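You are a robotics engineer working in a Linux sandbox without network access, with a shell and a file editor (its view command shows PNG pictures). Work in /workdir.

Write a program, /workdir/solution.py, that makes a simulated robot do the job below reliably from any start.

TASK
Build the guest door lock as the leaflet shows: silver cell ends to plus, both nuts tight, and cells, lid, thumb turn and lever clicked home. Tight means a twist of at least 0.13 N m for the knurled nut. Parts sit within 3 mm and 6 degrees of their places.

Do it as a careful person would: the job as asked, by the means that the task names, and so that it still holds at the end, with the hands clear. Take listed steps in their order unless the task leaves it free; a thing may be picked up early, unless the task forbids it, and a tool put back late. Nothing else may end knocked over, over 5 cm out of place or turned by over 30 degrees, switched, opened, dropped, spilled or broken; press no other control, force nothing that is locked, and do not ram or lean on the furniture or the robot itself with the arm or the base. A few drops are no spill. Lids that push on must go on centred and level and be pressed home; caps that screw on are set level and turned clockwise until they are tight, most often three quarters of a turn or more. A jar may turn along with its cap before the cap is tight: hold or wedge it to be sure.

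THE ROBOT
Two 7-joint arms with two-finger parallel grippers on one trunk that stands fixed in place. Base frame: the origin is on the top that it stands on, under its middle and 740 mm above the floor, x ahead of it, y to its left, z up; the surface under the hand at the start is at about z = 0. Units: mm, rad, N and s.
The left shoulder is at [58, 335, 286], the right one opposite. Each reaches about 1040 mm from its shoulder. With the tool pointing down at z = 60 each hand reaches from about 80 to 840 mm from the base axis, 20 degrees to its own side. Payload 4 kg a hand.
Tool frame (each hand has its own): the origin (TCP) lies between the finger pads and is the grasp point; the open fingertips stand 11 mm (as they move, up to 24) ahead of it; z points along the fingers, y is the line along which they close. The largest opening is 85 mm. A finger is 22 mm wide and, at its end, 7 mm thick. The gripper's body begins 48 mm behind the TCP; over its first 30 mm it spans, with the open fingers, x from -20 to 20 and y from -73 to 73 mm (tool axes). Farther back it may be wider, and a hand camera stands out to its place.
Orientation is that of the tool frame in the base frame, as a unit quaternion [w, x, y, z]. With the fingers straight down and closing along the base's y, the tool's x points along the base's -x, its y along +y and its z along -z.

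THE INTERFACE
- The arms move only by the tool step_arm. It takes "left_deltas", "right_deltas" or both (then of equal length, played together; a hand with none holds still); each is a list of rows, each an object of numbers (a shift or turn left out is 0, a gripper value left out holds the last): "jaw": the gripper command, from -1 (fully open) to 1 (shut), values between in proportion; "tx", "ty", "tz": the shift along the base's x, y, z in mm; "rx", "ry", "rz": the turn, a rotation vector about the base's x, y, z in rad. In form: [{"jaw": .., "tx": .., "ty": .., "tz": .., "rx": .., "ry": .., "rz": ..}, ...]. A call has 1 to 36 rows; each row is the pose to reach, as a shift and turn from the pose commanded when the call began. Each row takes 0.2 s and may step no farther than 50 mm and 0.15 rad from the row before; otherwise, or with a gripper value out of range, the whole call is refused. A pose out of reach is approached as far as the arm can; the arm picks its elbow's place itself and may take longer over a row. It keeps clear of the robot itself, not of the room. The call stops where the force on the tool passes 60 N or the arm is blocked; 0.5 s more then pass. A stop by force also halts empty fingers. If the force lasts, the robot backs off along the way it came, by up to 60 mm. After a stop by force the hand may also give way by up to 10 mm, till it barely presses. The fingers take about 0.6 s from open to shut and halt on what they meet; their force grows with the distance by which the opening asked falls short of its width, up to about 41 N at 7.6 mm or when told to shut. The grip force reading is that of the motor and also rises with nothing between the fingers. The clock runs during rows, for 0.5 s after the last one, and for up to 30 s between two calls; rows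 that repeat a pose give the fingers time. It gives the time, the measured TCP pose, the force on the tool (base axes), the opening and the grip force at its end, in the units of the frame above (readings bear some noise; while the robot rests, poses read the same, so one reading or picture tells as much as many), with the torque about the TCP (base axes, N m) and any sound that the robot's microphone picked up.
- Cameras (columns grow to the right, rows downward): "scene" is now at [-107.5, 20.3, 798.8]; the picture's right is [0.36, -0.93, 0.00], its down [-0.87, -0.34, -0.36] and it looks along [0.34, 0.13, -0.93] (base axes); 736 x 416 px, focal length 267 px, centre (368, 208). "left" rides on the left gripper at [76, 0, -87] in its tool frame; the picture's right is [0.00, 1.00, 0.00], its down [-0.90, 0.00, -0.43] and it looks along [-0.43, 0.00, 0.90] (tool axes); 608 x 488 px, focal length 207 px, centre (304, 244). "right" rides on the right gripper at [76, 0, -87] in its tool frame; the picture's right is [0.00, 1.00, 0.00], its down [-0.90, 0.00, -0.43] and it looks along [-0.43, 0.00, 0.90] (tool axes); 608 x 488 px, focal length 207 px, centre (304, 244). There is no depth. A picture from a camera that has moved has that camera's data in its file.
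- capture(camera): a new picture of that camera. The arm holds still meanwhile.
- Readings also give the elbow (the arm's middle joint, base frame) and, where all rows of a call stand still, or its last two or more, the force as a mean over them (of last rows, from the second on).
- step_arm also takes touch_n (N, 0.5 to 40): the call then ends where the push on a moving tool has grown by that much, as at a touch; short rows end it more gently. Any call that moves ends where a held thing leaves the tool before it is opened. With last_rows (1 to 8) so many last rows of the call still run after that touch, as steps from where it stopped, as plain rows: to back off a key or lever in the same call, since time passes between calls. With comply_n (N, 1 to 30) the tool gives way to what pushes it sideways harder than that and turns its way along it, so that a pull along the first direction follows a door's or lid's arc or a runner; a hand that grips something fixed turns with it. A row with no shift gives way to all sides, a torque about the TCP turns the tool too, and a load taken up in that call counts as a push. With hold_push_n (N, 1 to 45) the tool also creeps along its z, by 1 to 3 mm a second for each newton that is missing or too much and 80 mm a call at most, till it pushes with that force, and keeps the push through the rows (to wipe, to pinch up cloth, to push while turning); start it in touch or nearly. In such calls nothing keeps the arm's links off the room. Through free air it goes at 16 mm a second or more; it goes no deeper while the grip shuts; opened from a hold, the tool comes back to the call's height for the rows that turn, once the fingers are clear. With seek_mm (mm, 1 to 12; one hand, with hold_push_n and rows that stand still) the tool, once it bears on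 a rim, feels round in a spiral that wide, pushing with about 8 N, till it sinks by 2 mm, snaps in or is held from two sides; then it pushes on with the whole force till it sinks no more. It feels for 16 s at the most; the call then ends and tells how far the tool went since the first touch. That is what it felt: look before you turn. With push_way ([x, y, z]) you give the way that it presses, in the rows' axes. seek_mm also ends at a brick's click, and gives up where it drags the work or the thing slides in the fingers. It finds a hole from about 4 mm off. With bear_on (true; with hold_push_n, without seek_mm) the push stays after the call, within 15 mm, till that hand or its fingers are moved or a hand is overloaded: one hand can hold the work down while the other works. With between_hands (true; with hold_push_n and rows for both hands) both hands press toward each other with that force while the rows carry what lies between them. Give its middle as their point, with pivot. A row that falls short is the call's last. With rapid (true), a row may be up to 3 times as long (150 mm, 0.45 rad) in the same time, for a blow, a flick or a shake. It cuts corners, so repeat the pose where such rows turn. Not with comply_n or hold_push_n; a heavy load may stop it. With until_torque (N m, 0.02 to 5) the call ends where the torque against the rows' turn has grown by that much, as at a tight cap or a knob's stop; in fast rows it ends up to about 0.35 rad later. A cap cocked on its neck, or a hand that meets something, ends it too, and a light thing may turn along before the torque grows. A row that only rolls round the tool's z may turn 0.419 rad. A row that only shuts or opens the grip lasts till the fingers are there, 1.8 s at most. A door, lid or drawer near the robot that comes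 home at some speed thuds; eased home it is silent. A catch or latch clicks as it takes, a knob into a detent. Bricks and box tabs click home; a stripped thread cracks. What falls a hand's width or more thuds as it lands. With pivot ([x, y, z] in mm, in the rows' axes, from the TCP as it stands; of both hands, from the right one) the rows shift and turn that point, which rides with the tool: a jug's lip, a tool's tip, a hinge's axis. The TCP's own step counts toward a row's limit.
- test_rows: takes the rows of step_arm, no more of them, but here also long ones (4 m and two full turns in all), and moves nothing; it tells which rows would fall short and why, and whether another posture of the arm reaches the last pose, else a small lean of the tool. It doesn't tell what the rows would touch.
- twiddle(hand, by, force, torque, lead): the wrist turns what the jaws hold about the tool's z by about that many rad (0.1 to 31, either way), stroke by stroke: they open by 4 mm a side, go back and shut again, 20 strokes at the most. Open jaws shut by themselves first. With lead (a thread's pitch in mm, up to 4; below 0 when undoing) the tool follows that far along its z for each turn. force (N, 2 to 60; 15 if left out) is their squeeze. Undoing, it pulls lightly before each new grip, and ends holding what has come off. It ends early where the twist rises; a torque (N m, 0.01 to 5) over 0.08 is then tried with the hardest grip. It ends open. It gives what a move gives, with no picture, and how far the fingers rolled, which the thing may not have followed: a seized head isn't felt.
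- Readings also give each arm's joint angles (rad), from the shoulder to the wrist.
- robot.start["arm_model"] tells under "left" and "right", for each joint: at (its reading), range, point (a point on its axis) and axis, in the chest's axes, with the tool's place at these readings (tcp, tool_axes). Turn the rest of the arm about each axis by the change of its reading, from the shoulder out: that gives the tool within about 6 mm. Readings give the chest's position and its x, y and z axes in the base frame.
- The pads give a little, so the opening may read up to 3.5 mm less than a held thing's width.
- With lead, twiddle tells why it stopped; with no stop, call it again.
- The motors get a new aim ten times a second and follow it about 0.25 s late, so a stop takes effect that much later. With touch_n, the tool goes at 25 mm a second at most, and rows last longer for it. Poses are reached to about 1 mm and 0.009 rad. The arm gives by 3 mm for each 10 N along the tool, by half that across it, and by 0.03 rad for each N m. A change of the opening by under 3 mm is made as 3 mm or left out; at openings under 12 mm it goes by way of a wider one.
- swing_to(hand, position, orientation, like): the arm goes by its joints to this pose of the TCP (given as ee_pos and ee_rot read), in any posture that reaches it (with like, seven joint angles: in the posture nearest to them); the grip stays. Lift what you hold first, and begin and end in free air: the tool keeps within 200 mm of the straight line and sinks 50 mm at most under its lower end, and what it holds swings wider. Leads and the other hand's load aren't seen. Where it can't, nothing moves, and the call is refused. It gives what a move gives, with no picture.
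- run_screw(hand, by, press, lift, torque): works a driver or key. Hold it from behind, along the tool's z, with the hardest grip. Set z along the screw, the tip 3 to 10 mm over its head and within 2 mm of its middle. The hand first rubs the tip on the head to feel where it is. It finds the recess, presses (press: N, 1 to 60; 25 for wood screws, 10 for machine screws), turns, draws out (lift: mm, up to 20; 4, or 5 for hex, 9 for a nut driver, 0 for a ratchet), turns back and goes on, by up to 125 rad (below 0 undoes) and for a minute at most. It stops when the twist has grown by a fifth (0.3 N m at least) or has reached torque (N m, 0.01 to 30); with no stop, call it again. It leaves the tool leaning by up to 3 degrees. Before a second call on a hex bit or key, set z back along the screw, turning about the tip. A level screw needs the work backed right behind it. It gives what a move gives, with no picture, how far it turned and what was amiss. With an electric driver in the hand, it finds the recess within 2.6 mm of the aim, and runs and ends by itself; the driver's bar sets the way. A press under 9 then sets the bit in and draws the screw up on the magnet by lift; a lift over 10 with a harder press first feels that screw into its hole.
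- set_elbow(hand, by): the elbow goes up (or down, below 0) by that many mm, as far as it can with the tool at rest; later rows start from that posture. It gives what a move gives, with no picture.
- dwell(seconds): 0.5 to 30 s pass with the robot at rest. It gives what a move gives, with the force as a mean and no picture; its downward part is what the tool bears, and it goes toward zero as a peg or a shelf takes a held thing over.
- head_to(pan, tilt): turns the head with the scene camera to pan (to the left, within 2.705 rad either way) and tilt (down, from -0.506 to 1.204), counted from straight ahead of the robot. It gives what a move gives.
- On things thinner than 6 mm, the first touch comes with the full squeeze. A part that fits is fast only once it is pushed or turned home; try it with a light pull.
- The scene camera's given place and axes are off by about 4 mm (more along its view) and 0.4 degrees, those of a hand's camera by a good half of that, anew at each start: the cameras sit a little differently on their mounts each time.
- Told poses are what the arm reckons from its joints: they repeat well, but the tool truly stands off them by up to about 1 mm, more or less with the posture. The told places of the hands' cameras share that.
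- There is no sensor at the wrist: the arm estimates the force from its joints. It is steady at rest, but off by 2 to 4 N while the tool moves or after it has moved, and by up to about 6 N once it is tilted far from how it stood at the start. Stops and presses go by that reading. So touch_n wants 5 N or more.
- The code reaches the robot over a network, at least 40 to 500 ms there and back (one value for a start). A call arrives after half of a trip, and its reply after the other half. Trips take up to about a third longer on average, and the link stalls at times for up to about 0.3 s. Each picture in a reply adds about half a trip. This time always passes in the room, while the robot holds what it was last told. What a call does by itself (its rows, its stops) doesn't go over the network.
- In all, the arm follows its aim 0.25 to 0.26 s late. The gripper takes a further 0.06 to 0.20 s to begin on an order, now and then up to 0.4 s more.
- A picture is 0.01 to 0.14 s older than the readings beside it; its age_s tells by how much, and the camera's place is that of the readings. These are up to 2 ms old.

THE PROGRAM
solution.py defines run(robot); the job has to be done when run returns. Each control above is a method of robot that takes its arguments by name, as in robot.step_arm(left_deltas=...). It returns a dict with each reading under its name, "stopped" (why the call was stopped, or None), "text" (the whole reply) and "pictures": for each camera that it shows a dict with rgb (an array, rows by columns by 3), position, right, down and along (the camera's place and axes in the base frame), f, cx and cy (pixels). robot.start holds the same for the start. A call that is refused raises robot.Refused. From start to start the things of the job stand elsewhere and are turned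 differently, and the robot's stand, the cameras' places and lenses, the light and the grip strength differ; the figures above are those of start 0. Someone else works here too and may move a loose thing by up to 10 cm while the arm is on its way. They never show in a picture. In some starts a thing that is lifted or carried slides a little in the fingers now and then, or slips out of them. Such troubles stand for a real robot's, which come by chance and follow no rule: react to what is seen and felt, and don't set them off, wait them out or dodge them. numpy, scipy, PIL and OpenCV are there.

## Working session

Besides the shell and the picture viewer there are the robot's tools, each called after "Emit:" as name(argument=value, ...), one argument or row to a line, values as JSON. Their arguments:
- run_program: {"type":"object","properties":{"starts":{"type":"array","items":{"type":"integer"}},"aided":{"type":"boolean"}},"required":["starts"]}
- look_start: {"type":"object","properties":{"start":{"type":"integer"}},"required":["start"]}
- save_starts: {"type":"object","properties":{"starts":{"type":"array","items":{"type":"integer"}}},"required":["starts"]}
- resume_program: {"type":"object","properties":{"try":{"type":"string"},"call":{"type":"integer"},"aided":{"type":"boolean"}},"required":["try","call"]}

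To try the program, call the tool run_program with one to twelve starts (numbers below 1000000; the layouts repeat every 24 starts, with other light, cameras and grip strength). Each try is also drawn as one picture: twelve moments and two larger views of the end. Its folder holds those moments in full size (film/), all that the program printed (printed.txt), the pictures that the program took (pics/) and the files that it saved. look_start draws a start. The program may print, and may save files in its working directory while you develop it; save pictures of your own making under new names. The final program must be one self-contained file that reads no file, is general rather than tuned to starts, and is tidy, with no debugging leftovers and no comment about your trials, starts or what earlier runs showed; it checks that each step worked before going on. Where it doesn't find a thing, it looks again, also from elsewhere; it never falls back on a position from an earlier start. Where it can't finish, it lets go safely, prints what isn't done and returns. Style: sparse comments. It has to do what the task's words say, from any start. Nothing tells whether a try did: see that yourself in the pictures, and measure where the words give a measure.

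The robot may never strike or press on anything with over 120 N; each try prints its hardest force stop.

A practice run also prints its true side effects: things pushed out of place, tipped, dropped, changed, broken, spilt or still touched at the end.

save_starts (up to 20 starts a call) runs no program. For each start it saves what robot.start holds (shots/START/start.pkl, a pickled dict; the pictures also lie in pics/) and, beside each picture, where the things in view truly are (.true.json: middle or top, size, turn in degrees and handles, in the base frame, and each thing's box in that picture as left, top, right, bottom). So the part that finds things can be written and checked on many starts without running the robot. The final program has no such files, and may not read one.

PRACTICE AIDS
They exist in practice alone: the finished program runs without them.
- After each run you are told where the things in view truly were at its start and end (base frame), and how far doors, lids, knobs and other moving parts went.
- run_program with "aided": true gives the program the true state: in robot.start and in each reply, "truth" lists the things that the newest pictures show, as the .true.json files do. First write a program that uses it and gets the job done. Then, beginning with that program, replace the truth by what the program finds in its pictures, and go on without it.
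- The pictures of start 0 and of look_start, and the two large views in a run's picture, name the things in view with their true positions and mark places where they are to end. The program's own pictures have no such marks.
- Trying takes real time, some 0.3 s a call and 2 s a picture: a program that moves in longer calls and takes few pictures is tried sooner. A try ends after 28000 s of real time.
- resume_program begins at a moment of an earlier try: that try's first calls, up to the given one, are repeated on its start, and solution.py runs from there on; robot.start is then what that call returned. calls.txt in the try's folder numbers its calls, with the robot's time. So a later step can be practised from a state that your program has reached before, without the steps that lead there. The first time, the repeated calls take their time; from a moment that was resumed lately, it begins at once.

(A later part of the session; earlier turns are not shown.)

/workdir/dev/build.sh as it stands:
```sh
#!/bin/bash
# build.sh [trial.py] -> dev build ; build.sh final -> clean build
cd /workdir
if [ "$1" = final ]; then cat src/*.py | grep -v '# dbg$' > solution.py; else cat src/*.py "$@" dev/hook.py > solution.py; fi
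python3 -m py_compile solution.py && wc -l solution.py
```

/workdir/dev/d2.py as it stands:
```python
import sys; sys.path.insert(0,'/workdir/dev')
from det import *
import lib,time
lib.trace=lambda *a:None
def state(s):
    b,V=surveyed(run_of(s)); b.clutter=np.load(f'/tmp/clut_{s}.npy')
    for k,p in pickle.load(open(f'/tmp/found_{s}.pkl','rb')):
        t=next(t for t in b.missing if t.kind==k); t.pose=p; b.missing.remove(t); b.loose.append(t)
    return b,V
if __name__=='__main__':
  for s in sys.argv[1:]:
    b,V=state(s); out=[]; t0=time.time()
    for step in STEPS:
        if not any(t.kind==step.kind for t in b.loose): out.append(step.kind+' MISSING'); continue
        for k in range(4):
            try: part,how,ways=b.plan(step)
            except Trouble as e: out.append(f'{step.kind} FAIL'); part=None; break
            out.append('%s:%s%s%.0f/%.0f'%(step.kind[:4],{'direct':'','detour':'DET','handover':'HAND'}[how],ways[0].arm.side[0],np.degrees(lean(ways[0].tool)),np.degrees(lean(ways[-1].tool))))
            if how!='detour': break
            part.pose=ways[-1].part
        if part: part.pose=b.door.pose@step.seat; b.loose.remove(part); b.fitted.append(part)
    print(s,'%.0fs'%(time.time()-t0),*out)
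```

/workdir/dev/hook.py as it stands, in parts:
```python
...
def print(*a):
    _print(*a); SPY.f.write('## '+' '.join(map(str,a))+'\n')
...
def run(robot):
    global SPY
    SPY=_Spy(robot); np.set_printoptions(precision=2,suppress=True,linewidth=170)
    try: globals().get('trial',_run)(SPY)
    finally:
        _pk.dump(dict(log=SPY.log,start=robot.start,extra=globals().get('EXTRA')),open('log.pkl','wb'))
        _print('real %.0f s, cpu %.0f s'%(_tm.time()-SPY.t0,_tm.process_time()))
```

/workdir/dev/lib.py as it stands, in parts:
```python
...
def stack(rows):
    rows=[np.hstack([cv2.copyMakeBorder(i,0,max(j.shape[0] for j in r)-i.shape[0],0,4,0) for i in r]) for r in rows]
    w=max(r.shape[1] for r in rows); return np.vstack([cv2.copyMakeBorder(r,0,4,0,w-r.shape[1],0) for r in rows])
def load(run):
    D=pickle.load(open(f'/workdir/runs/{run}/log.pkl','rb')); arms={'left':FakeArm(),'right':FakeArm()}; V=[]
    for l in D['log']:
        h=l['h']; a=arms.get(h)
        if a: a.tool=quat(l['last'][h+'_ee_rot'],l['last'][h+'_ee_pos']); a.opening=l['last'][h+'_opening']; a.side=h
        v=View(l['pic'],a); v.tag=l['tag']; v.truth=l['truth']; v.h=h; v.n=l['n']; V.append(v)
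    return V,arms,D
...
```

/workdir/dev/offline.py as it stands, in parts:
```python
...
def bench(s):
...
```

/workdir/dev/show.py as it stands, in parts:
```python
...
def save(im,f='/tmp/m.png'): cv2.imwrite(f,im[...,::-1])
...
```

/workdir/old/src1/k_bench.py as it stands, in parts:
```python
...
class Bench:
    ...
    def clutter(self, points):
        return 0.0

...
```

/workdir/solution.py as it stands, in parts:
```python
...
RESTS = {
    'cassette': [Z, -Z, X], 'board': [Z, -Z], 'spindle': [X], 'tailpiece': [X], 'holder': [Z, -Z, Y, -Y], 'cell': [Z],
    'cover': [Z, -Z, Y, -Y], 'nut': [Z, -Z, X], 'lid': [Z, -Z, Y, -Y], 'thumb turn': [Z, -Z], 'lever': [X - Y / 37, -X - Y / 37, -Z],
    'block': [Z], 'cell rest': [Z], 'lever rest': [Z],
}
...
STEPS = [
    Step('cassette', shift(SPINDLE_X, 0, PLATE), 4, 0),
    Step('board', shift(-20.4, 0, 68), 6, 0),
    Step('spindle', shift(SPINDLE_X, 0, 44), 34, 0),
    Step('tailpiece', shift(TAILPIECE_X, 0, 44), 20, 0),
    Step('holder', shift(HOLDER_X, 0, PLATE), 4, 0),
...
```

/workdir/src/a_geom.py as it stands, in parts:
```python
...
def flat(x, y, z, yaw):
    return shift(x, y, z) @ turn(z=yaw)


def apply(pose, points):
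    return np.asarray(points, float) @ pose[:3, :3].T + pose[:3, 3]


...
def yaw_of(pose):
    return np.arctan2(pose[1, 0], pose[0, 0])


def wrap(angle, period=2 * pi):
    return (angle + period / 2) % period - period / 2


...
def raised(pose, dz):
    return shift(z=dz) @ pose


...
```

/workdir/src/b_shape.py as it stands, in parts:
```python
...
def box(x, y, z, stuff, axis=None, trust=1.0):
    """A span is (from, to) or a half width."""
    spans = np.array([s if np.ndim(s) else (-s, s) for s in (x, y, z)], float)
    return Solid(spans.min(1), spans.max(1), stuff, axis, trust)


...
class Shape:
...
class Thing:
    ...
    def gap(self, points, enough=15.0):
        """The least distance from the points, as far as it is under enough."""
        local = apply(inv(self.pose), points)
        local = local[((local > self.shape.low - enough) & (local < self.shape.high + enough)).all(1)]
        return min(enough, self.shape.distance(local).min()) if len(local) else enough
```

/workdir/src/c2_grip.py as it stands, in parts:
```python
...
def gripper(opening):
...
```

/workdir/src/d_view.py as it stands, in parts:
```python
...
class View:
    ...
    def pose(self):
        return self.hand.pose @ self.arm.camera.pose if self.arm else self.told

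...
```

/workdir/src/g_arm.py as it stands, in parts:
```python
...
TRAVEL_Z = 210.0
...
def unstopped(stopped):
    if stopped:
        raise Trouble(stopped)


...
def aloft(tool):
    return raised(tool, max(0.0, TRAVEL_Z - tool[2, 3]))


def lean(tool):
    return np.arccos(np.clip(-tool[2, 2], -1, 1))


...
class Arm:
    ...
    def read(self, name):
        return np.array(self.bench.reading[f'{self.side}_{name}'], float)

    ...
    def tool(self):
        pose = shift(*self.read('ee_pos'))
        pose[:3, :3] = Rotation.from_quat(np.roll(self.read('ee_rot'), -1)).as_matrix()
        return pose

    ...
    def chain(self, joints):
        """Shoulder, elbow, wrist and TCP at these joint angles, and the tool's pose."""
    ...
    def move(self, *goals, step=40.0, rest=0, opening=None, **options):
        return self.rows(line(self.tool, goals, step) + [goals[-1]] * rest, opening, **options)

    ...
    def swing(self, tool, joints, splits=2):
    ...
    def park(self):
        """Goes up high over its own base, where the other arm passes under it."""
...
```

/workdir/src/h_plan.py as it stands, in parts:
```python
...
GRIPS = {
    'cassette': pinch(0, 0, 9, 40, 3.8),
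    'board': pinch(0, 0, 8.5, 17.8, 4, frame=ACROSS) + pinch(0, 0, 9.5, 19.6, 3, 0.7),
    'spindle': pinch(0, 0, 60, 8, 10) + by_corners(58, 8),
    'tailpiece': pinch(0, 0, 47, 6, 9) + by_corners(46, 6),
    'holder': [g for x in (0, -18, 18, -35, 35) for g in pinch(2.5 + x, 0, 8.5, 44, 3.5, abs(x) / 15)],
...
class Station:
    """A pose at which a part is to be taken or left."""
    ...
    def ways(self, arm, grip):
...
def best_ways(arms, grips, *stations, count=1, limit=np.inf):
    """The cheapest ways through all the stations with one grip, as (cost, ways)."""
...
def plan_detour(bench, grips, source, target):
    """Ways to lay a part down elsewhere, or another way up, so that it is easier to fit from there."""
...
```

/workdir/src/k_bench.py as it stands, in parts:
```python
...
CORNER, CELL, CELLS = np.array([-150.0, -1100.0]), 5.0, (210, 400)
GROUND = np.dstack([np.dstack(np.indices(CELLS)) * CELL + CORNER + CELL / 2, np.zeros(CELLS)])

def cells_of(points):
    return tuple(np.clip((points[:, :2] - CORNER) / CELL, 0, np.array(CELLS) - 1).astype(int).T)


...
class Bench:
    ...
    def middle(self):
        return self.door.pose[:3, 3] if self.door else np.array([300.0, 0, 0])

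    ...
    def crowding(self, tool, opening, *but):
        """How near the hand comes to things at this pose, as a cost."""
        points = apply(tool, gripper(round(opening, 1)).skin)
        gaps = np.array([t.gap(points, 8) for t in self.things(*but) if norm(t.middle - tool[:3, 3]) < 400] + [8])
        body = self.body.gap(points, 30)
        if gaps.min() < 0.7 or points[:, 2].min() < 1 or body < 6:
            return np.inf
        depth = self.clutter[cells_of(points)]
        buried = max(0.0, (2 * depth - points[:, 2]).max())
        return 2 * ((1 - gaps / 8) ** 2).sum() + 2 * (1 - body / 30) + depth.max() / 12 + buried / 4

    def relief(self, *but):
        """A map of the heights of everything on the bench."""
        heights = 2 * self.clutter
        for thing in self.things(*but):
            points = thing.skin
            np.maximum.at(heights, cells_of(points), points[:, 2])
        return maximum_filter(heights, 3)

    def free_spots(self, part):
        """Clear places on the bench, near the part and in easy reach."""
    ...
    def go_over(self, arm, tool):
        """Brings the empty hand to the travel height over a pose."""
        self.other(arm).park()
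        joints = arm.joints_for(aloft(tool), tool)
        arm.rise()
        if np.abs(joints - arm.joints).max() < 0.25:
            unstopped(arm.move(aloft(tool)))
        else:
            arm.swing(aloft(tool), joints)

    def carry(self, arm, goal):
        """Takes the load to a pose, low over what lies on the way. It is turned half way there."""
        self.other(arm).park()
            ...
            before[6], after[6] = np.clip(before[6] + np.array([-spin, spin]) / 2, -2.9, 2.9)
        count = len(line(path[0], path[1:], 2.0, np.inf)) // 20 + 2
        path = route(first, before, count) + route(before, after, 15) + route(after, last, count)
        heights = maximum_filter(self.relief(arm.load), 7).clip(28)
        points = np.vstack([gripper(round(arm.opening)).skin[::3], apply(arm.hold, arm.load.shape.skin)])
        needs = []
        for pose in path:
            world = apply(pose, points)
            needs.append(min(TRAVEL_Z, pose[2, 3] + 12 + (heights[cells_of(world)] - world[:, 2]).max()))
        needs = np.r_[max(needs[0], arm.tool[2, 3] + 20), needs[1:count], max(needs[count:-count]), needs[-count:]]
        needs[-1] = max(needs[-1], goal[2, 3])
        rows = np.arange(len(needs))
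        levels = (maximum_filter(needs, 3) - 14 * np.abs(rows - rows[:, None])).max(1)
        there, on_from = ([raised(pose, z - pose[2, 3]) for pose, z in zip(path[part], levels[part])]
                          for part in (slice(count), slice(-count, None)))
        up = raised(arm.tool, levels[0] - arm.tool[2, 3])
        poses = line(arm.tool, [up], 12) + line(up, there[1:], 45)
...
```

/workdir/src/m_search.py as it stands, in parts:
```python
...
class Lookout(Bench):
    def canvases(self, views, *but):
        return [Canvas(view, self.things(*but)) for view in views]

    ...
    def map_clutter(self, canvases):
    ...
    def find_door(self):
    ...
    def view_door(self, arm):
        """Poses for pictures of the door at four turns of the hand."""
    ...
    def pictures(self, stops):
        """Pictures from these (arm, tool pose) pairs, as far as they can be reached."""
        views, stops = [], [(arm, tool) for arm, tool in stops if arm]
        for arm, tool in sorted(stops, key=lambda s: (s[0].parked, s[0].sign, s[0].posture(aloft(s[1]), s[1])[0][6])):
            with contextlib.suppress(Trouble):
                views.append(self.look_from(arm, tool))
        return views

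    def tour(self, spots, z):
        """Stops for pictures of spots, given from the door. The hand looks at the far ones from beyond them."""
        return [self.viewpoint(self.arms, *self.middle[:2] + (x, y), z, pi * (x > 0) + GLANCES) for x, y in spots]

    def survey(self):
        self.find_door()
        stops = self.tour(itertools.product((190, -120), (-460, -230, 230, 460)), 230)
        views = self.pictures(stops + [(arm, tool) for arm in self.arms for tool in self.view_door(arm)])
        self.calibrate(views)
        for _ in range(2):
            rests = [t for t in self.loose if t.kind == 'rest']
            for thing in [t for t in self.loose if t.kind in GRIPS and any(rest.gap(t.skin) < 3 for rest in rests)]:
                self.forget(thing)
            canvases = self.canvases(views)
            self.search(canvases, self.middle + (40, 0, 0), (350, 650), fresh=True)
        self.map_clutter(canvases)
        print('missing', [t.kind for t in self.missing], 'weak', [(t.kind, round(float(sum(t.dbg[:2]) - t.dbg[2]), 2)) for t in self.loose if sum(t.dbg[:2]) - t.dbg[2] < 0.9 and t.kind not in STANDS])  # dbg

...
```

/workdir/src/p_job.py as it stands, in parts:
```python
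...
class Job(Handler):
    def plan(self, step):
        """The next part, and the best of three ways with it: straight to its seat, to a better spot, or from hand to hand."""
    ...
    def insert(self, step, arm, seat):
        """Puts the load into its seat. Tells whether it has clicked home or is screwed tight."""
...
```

View /tmp/m.png

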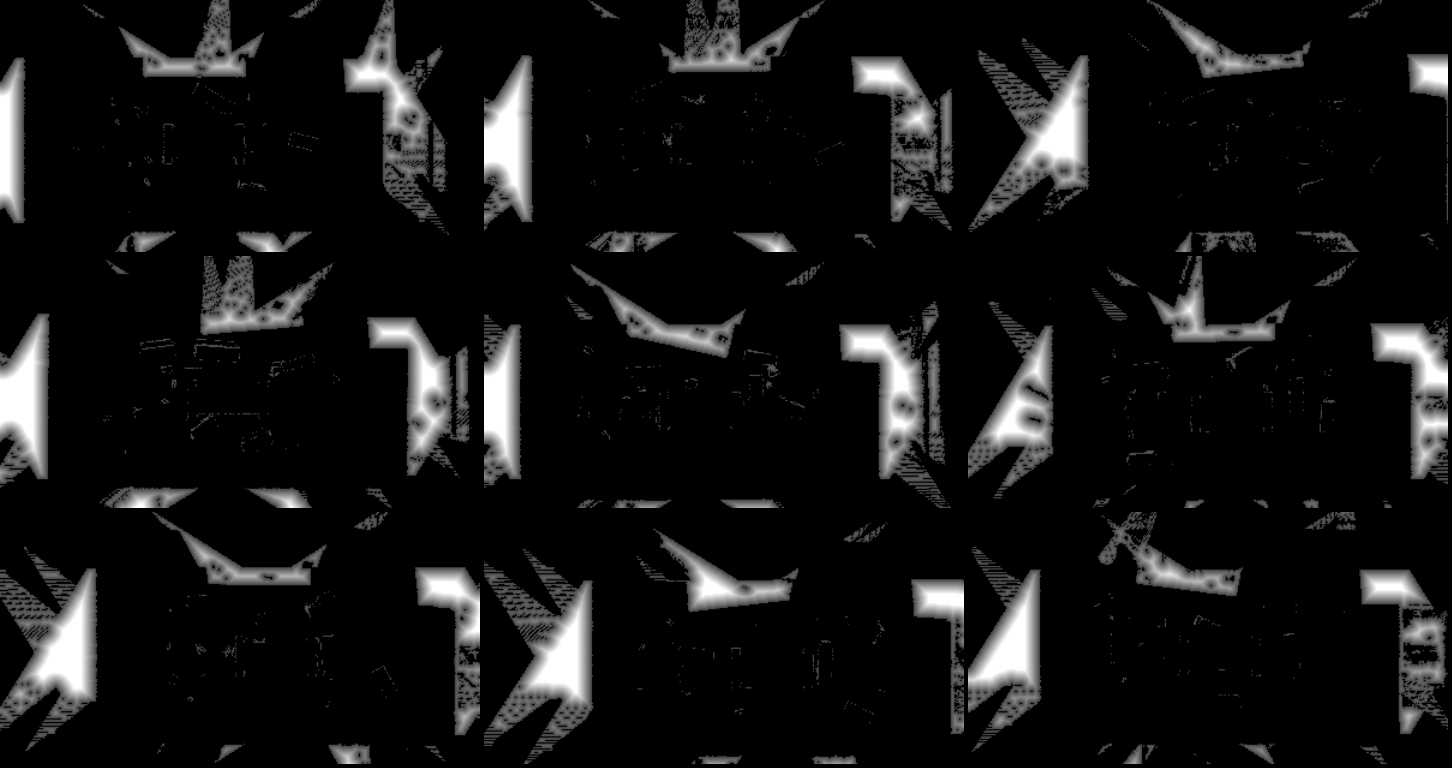

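```bash
cd /workdir/dev; export OMP_NUM_THREADS=1 OPENBLAS_NUM_THREADS=1
cat > /tmp/q.py <<'EOF'
import sys; sys.path.insert(0,'/workdir/dev')
from d2 import *
for s in (56,57):
    b,V=state(s); n=min([t for t in b.loose if t.kind=='nut'],key=lambda t:t.middle[0]); print(n.middle,np.degrees(yaw_of(n.pose)),[ (t.kind,t.middle.round()) for t in b.loose if norm(t.middle-n.middle)<200])
    src=Station(b,n,n.pose,(14,7)); a=b.arms[1]; print(a.shoulder,a.limits)
    W=best_ways(b.arms,GRIPS['nut'],src,count=1000); print(len(W))
    for c,(w,) in W[:6]: print(round(c,1),w.arm.side,np.degrees(lean(w.tool)).round(),w.tool[:3,2],w.joints,b.crowding(w.tool,w.opening,n))
    print(np.array(b.free_spots(n)))
    import cProfile; cProfile.run("r=plan_detour(b,GRIPS['nut'],src,Station(b,n,b.door.pose@STEPS[10].seat,(5,),.1))",'/tmp/prof'); print(r[0])
import pstats; pstats.Stats('/tmp/prof').sort_stats('cumtime').print_stats(12)
EOF
python3 /tmp/q.py 2>&1 | cut -c1-200
```

```text
[  36.64 -424.52    6.75] 0.09987603122348974 [('nut', array([  37., -425.,    7.]))]
[  60.  -330.   285.8] [[-3.05  3.05]
 [-2.2   2.2 ]
 [-3.05  3.05]
 [ 0.03  2.53]
 [-3.05  3.05]
 [-2.04  2.04]
 [-3.05  3.05]]
98
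5.8 right 30.0 [-0.    0.5  -0.87] [-2.81  0.32 -1.41  2.28  0.2   1.34 -0.34] 0.1001270914399508
5.8 right 30.0 [-0.    0.5  -0.87] [-2.81  0.32 -1.41  2.28  0.2   1.34 -0.34] 0.1001270914399508
6.7 right 30.0 [-0.    0.5  -0.87] [-2.8   0.32 -1.4   2.28  0.2   1.34 -0.34] 0.05013122321808594
6.7 right 30.0 [-0.    0.5  -0.87] [-2.8   0.32 -1.4   2.28  0.2   1.34 -0.34] 0.05013122321808594
6.7 right 45.0 [-0.    0.71 -0.71] [-1.64  0.34  0.    2.18  0.05  1.41  0.04] 0.18079175063938924
6.7 right 45.0 [-0.    0.71 -0.71] [-1.64  0.34 -0.    2.18  0.05  1.41  0.04] 0.180791750639393
[[ 197.5 -627.5]
 [ 297.5 -632.5]
 [ 392.5 -362.5]
 [ 192.5  -42.5]
 [ 407.5   -2.5]
 [ 387.5 -157.5]]
inf
[  45.17 -421.34    6.68] 0.06541156859476252 [('nut', array([  45., -421.,    7.]))]
[  60.1 -330.1  285.7] [[-3.05  3.05]
 [-2.2   2.2 ]
 [-3.05  3.05]
 [ 0.03  2.53]
 [-3.05  3.05]
 [-2.04  2.04]
 [-3.05  3.05]]
72
7.0 right 45.0 [-0.    0.71 -0.71] [-1.62  0.33 -0.    2.19  0.03  1.41  0.03] 0.3978263611866273
7.0 right 45.0 [-0.    0.71 -0.71] [-1.62  0.33  0.    2.19  0.03  1.41  0.03] 0.3978263611866273
7.2 right 45.0 [-0.    0.71 -0.71] [-1.62  0.34  0.    2.18  0.03  1.41  0.03] 0.11499740122222879
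7.2 right 45.0 [-0.    0.71 -0.71] [-1.62  0.34 -0.    2.18  0.03  1.41  0.03] 0.11499740122222879
7.4 right 45.0 [ 0.35  0.61 -0.71] [-1.99  0.33  0.    2.19 -0.07  1.41 -0.06] 0.3842703745060685
7.4 right 45.0 [ 0.35  0.61 -0.71] [-1.99  0.33 -0.    2.19 -0.07  1.41 -0.06] 0.38427037450607227
[[ 152.5 -607.5]
 [ 252.5 -622.5]
 [ 152.5 -707.5]
 [ 157.5  -47.5]
 [ 157.5   57.5]
 [ 502.5   17.5]]
inf
Sat Dec 26 05:20:01 2026    /tmp/prof

         1333213 function calls (1331871 primitive calls) in 1.322 seconds

   Ordered by: cumulative time
   List reduced from 190 to 12 due to restriction <12>

   ncalls  tottime  percall  cumtime  percall filename:lineno(function)
        1    0.000    0.000    1.322    1.322 {built-in method builtins.exec}
        1    0.000    0.000    1.322    1.322 <string>:1(<module>)
        1    0.001    0.001    1.322    1.322 /workdir/src/h_plan.py:132(plan_detour)
       61    0.002    0.000    1.230    0.020 /workdir/src/h_plan.py:88(best_ways)
 2254/912    0.001    0.000    1.204    0.001 {built-in method builtins.all}
     1920    0.001    0.000    1.174    0.001 /workdir/src/h_plan.py:96(<genexpr>)
     1084    0.003    0.000    1.174    0.001 /workdir/src/h_plan.py:64(ways)
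      480    0.005    0.000    0.781    0.002 /workdir/src/g_arm.py:143(posture)
     3246    0.003    0.000    0.692    0.000 /workdir/src/g_arm.py:149(<genexpr>)
     2206    0.102    0.000    0.558    0.000 /workdir/src/g_arm.py:114(solve)
      302    0.001    0.000    0.382    0.001 /workdir/src/h_plan.py:79(room)
      302    0.000    0.000    0.382    0.001 /workdir/src/h_plan.py:81(<lambda>)
```

```bash
cd /workdir/dev; export OMP_NUM_THREADS=1 OPENBLAS_NUM_THREADS=1
cat > sub.py <<'EOF'
def sub(f,a,b):
    f=f if f.startswith('/') else [p for p in __import__('glob').glob(f'/workdir/src/{f}_*.py')][0]
    s=open(f).read(); assert s.count(a)==1,(f,a,s.count(a)); open(f,'w').write(s.replace(a,b))
EOF
python3 - <<'EOF'
from sub import sub
sub('h',"""        takes.setdefault((way.arm, *way.grip.tool[:3, :3].round(1).flat), way.grip)
    options = []
    for (x, y), up in itertools.product(bench.free_spots(part), RESTS[part.kind]):""","""        tool = way.grip.tool
        takes.setdefault((way.arm, tool[:3, 3] @ tool[:3, 2] // 2.5, *tool[:3, :3].round(1).flat), way.grip)
    takes, options = list(takes.values())[:40], []
    ups = RESTS[part.kind][:1 if part.pose[2, 2] > 0.9 or part.kind == 'lever' else None]
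    for (x, y), up in itertools.product(bench.free_spots(part), ups):""")
sub('h',"flat(x, y, 0, yaw) @ lying","flat(x, y, 0.5, yaw) @ lying")
sub('h',"takes.values(), source, stop","takes, source, stop")
sub('m',"""        self.clutter = CELL * distance_transform_edt((odd > 0.6 * weights).reshape(CELLS))
""","""        odd = cv2.morphologyEx(np.uint8(odd > 0.6 * weights).reshape(CELLS), cv2.MORPH_OPEN, np.ones((2, 2)), anchor=(1, 1))
        _, labels, stats, _ = cv2.connectedComponentsWithStats(odd)
        large = np.uint8(odd * (stats[labels, cv2.CC_STAT_AREA] > 600))
        centre, size = ((self.middle[:2] - CORNER) / CELL)[::-1], CELLS[::-1]
        behind = np.maximum.accumulate(cv2.warpPolar(large, (300, 720), centre, 300, cv2.WARP_FILL_OUTLIERS), 1)
        behind = cv2.warpPolar(behind, size, centre, 300, cv2.WARP_INVERSE_MAP | cv2.WARP_FILL_OUTLIERS)
        self.clutter = CELL * distance_transform_edt(odd | behind)
""")
sub('m',"""    def map_clutter(self, canvases):
""","""    def map_clutter(self, canvases):
        \"\"\"Marks the ground that nothing known explains, and all that lies behind large patches of it.\"\"\"
""")
sub('m',"np.ones((2, 2)), anchor=(1, 1))","np.ones((3, 3)))")
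EOF
cat > d3.py <<'EOF'
import sys; sys.path.insert(0,'/workdir/dev')
from d2 import *
LEAF=Shape([box(210,(-96+k*6.7,96),(0,(k+1)*13.2),'white',trust=0) for k in range(20)])
for s in sys.argv[1:]:
    b,V=state(s); b.map_clutter(b.canvases(V)); np.save(f'/tmp/clut_{s}.npy',b.clutter); out=[]; t0=time.time()
    t=[t for t in b.truth if t['name']=='leaflet'][0]; yaw=radians(t['yaw']); leaf=Thing('leaf',flat(*t['centre'][:2],0,wrap(yaw+pi/2,pi)-pi/2),LEAF)
    for step in STEPS:
        if not any(t.kind==step.kind for t in b.loose): out.append(step.kind+' MISSING'); continue
        for k in range(4):
            try: part,how,ways=b.plan(step)
            except Trouble as e: out.append(f'{step.kind} FAIL'); part=None; break
            g=min(min(leaf.gap(apply(w.tool,gripper(round(w.opening,1)).skin),60),leaf.gap(apply(raised(w.tool,65),gripper(85.).skin),60)) for w in (ways[0],ways[-1]))
            out.append('%s:%s%s%.0f/%.0f'%(step.kind[:4],{'direct':'','detour':'DET','handover':'HAND'}[how],ways[0].arm.side[0],np.degrees(lean(ways[0].tool)),np.degrees(lean(ways[-1].tool)))+(f'<LEAF{g:.0f}>' if g<40 else ''))
            if how!='detour': break
            part.pose=ways[-1].part
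        if part: part.pose=b.door.pose@step.seat; b.loose.remove(part); b.fitted.append(part)
    print(s,t['centre'],t['size'],t['yaw'],'%.0fs'%(time.time()-t0),*[o for o in out if not o.endswith((':l0/0',':r0/0'))])
EOF
(python3 d3.py 48 49 50 51 52 53 > /tmp/o1.txt 2>&1 &  python3 d3.py 54 56 57 58 59 > /tmp/o2.txt 2>&1; wait); cat /tmp/o1.txt /tmp/o2.txt
./p <<'EOF'
R=[[cv2.resize(np.uint8(np.clip(np.load(f'/tmp/clut_{s}.npy')*1.5+60*(np.load(f'/tmp/clut_{s}.npy')>0),0,255))[::-1,::-1],None,fx=.8,fy=.8)[...,None].repeat(3,2) for s in ss] for ss in ([48,49,50],[51,52,53],[54,56,57])]
save(stack(R))
EOF
```

```text
Traceback (most recent call last):
  File "/workdir/dev/d3.py", line 6, in <module>
    t=[t for t in b.truth if t['name']=='leaflet'][0]; yaw=radians(t['yaw']); leaf=Thing('leaf',flat(*t['centre'][:2],0,wrap(yaw+pi/2,pi)-pi/2),LEAF)
      ~~~~~~~~~~~~~~~~~~~~~~~~~~~~~~~~~~~~~~~~~~~~^^^
IndexError: list index out of range
54 [691.0, -184.0, 133.0] [420.0, 193.0, 265.0] -91.0 66s cell:DETl15/15 cove:r15/15 thum:r45/45 leve:HANDr7/0<LEAF19>
Traceback (most recent call last):
  File "/workdir/dev/d3.py", line 6, in <module>
    t=[t for t in b.truth if t['name']=='leaflet'][0]; yaw=radians(t['yaw']); leaf=Thing('leaf',flat(*t['centre'][:2],0,wrap(yaw+pi/2,pi)-pi/2),LEAF)
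      ~~~~~~~~~~~~~~~~~~~~~~~~~~~~~~~~~~~~~~~~~~~~^^^
IndexError: list index out of range
```

View /tmp/m.png

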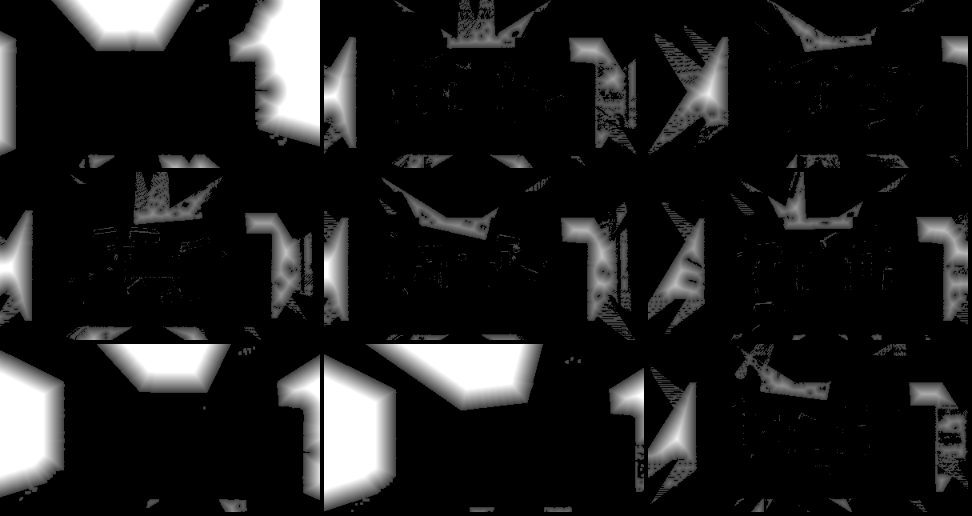

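```bash
cd /workdir/dev; export OMP_NUM_THREADS=1 OPENBLAS_NUM_THREADS=1
python3 - <<'EOF'
from sub import sub
sub('k',"""        depth = self.clutter[cells_of(points)]
        buried = max(0.0, (2 * depth - points[:, 2]).max())
        return 2 * ((1 - gaps / 8) ** 2).sum() + 2 * (1 - body / 30) + depth.max() / 12 + buried / 4
""","""        return 2 * ((1 - gaps / 8) ** 2).sum() + 2 * (1 - body / 30) + self.buried(points) / 8

    def buried(self, points):
        \"\"\"How far the points lie under a safe height over the clutter.\"\"\"
        depth = self.clutter[cells_of(points)]
        return (np.minimum(2 * depth + 50, TALLEST) - points[:, 2])[depth > 0].max(initial=0)
""")
sub('k',"heights = 2 * self.clutter\n","heights = np.minimum(2 * self.clutter + 20 * (self.clutter > 0), TALLEST)\n")
sub('k',"GROUND = ","TALLEST = 340.0\nGROUND = ")
sub('k',"""        if np.abs(joints - arm.joints).max() < 0.25:
            unstopped(arm.move(aloft(tool)))
        else:
            arm.swing(aloft(tool), joints)
""","""        if np.abs(joints - arm.joints).max() < 0.25:
            return unstopped(arm.move(aloft(tool)))
        path = [arm.chain(q)[1] for q in np.linspace(arm.joints, joints, 12)[1:-1]]
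        if any(self.buried(apply(pose, gripper(85.0).skin)) for pose in path):
            arm.park()
        arm.swing(aloft(tool), joints)
""")
sub('k',"needs.append(min(TRAVEL_Z, pose","needs.append(min(300, pose")
sub('m',"""        self.find_door()
        stops = self.tour(itertools.product((190, -120), (-460, -230, 230, 460)), 230)
        views = self.pictures(stops + [(arm, tool) for arm in self.arms for tool in self.view_door(arm)])
""","""        overview = self.find_door()
        stops = self.tour(itertools.product((190, -120), (-460, -230, 230, 460)), 230)
        stops += [(arm, tool) for arm in self.arms for tool in self.view_door(arm)]
        self.map_clutter(self.canvases([overview]))
        views = self.pictures(stops)
""")
sub('/workdir/dev/d3.py',"t=[t for t in b.truth if t['name']=='leaflet'][0];","t=[t for t in b.truth+b.robot.start['truth']+[dict(name='leaflet',centre=[2000,0,0],size=0,yaw=-90)] if t['name']=='leaflet'][0]; np.save(f'/tmp/clut0_{s}.npy',(b.map_clutter(b.canvases([b.scene])),b.clutter)[1]); b.clutter=np.load(f'/tmp/clut_{s}.npy');")
EOF
(python3 d3.py 48 49 50 51 52 53 > /tmp/o1.txt 2>&1 &  python3 d3.py 54 56 57 58 59 > /tmp/o2.txt 2>&1; wait); cat /tmp/o1.txt /tmp/o2.txt
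./p <<'EOF'
R=[[cv2.resize(np.uint8(np.clip(np.dstack([np.load(f'/tmp/clut{k}_{s}.npy')*1.5+60*(np.load(f'/tmp/clut{k}_{s}.npy')>0) for k in ('','0','0')]),0,255))[::-1,::-1],None,fx=.8,fy=.8) for s in ss] for ss in ([48,49,50],[51,52,53],[54,56,57])]
save(stack(R))
EOF
```

```text
48 [2000, 0, 0] 0 -90 45s hold:r15/15 cell:r15/15 leve:HANDl2/15
49 [696.0, -81.0, 133.0] [420.0, 193.0, 265.0] -89.0 72s cell:DETl30/30 cell:DETr15/15 nut:DETl30/30 leve:HANDl2/0
50 [693.0, -280.0, 133.0] [420.0, 193.0, 265.0] -83.0 29s cass:r15/15 boar:r15/15 thum:r15/15 leve:HANDr17/0
51 [687.0, -143.0, 133.0] [420.0, 193.0, 265.0] -85.0 46s cell:l15/15 cell:DETl0/0 cove:r0/0<LEAF32> nut:DETr15/15 leve:HANDr2/15
52 [615.0, 72.0, 133.0] [420.0, 193.0, 265.0] -103.0 38s cell:l15/15 cell:l30/30 nut:DETl15/15 nut MISSING lid:l15/15 leve:HANDr3/0
53 [641.0, -166.0, 133.0] [420.0, 193.0, 265.0] -89.0 61s hold:DETr0/0 cell:l5/15 cell:DETr0/0 lid:r15/15 leve:HANDr2/15<LEAF21>
54 [691.0, -184.0, 133.0] [420.0, 193.0, 265.0] -91.0 70s cell:DETl15/15 cove:r15/15 thum:r45/45 leve:HANDr7/0<LEAF19>
56 [603.0, -154.0, 133.0] [420.0, 193.0, 265.0] -83.0 91s hold:r15/15 cell:l15/15<LEAF34> cell:l15/15 cell:DETl0/0 cell:r15/15 cove:DETr0/0 nut:DETr30/30<LEAF29> lid:r15/15 thum:r15/15 leve:HANDr2/0
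57 [669.0, -24.0, 133.0] [420.0, 193.0, 265.0] -98.0 30s nut:DETr45/45 leve:HANDl2/15
58 [690.0, -256.0, 133.0] [420.0, 193.0, 265.0] -88.0 30s cass:r0/0<LEAF26> cove:r15/15 thum:r15/15 leve:HANDr10/0
59 [692.0, -164.0, 133.0] [420.0, 193.0, 265.0] -83.0 25s hold:l15/15 leve:HANDr2/0
```

View /tmp/m.png

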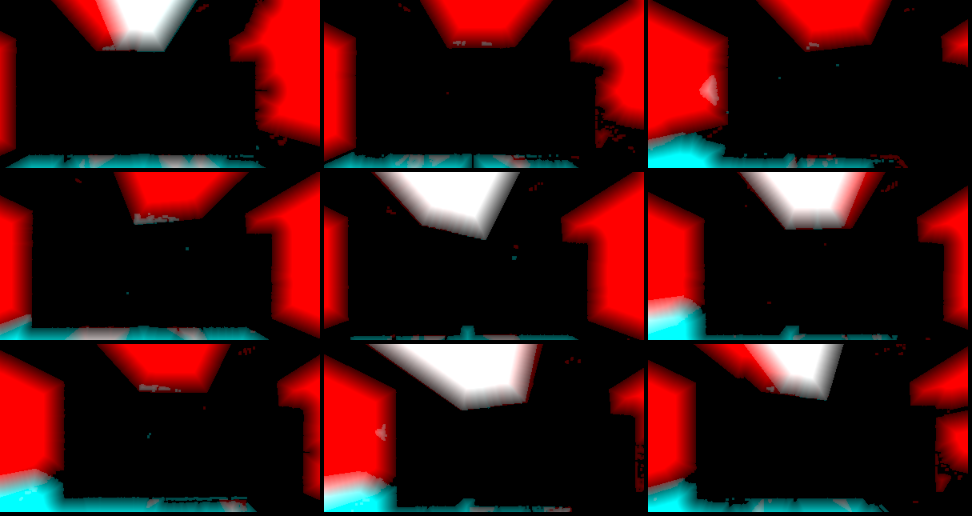

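```bash
cd /workdir/dev; python3 - <<'EOF'
from sub import sub
sub('m',"np.full(len(points), 0.05)","np.full(len(points), 0.01)")
EOF
./build.sh; python3 -m pyflakes ../solution.py 2>/dev/null | head
```

```text
1930 solution.py
```

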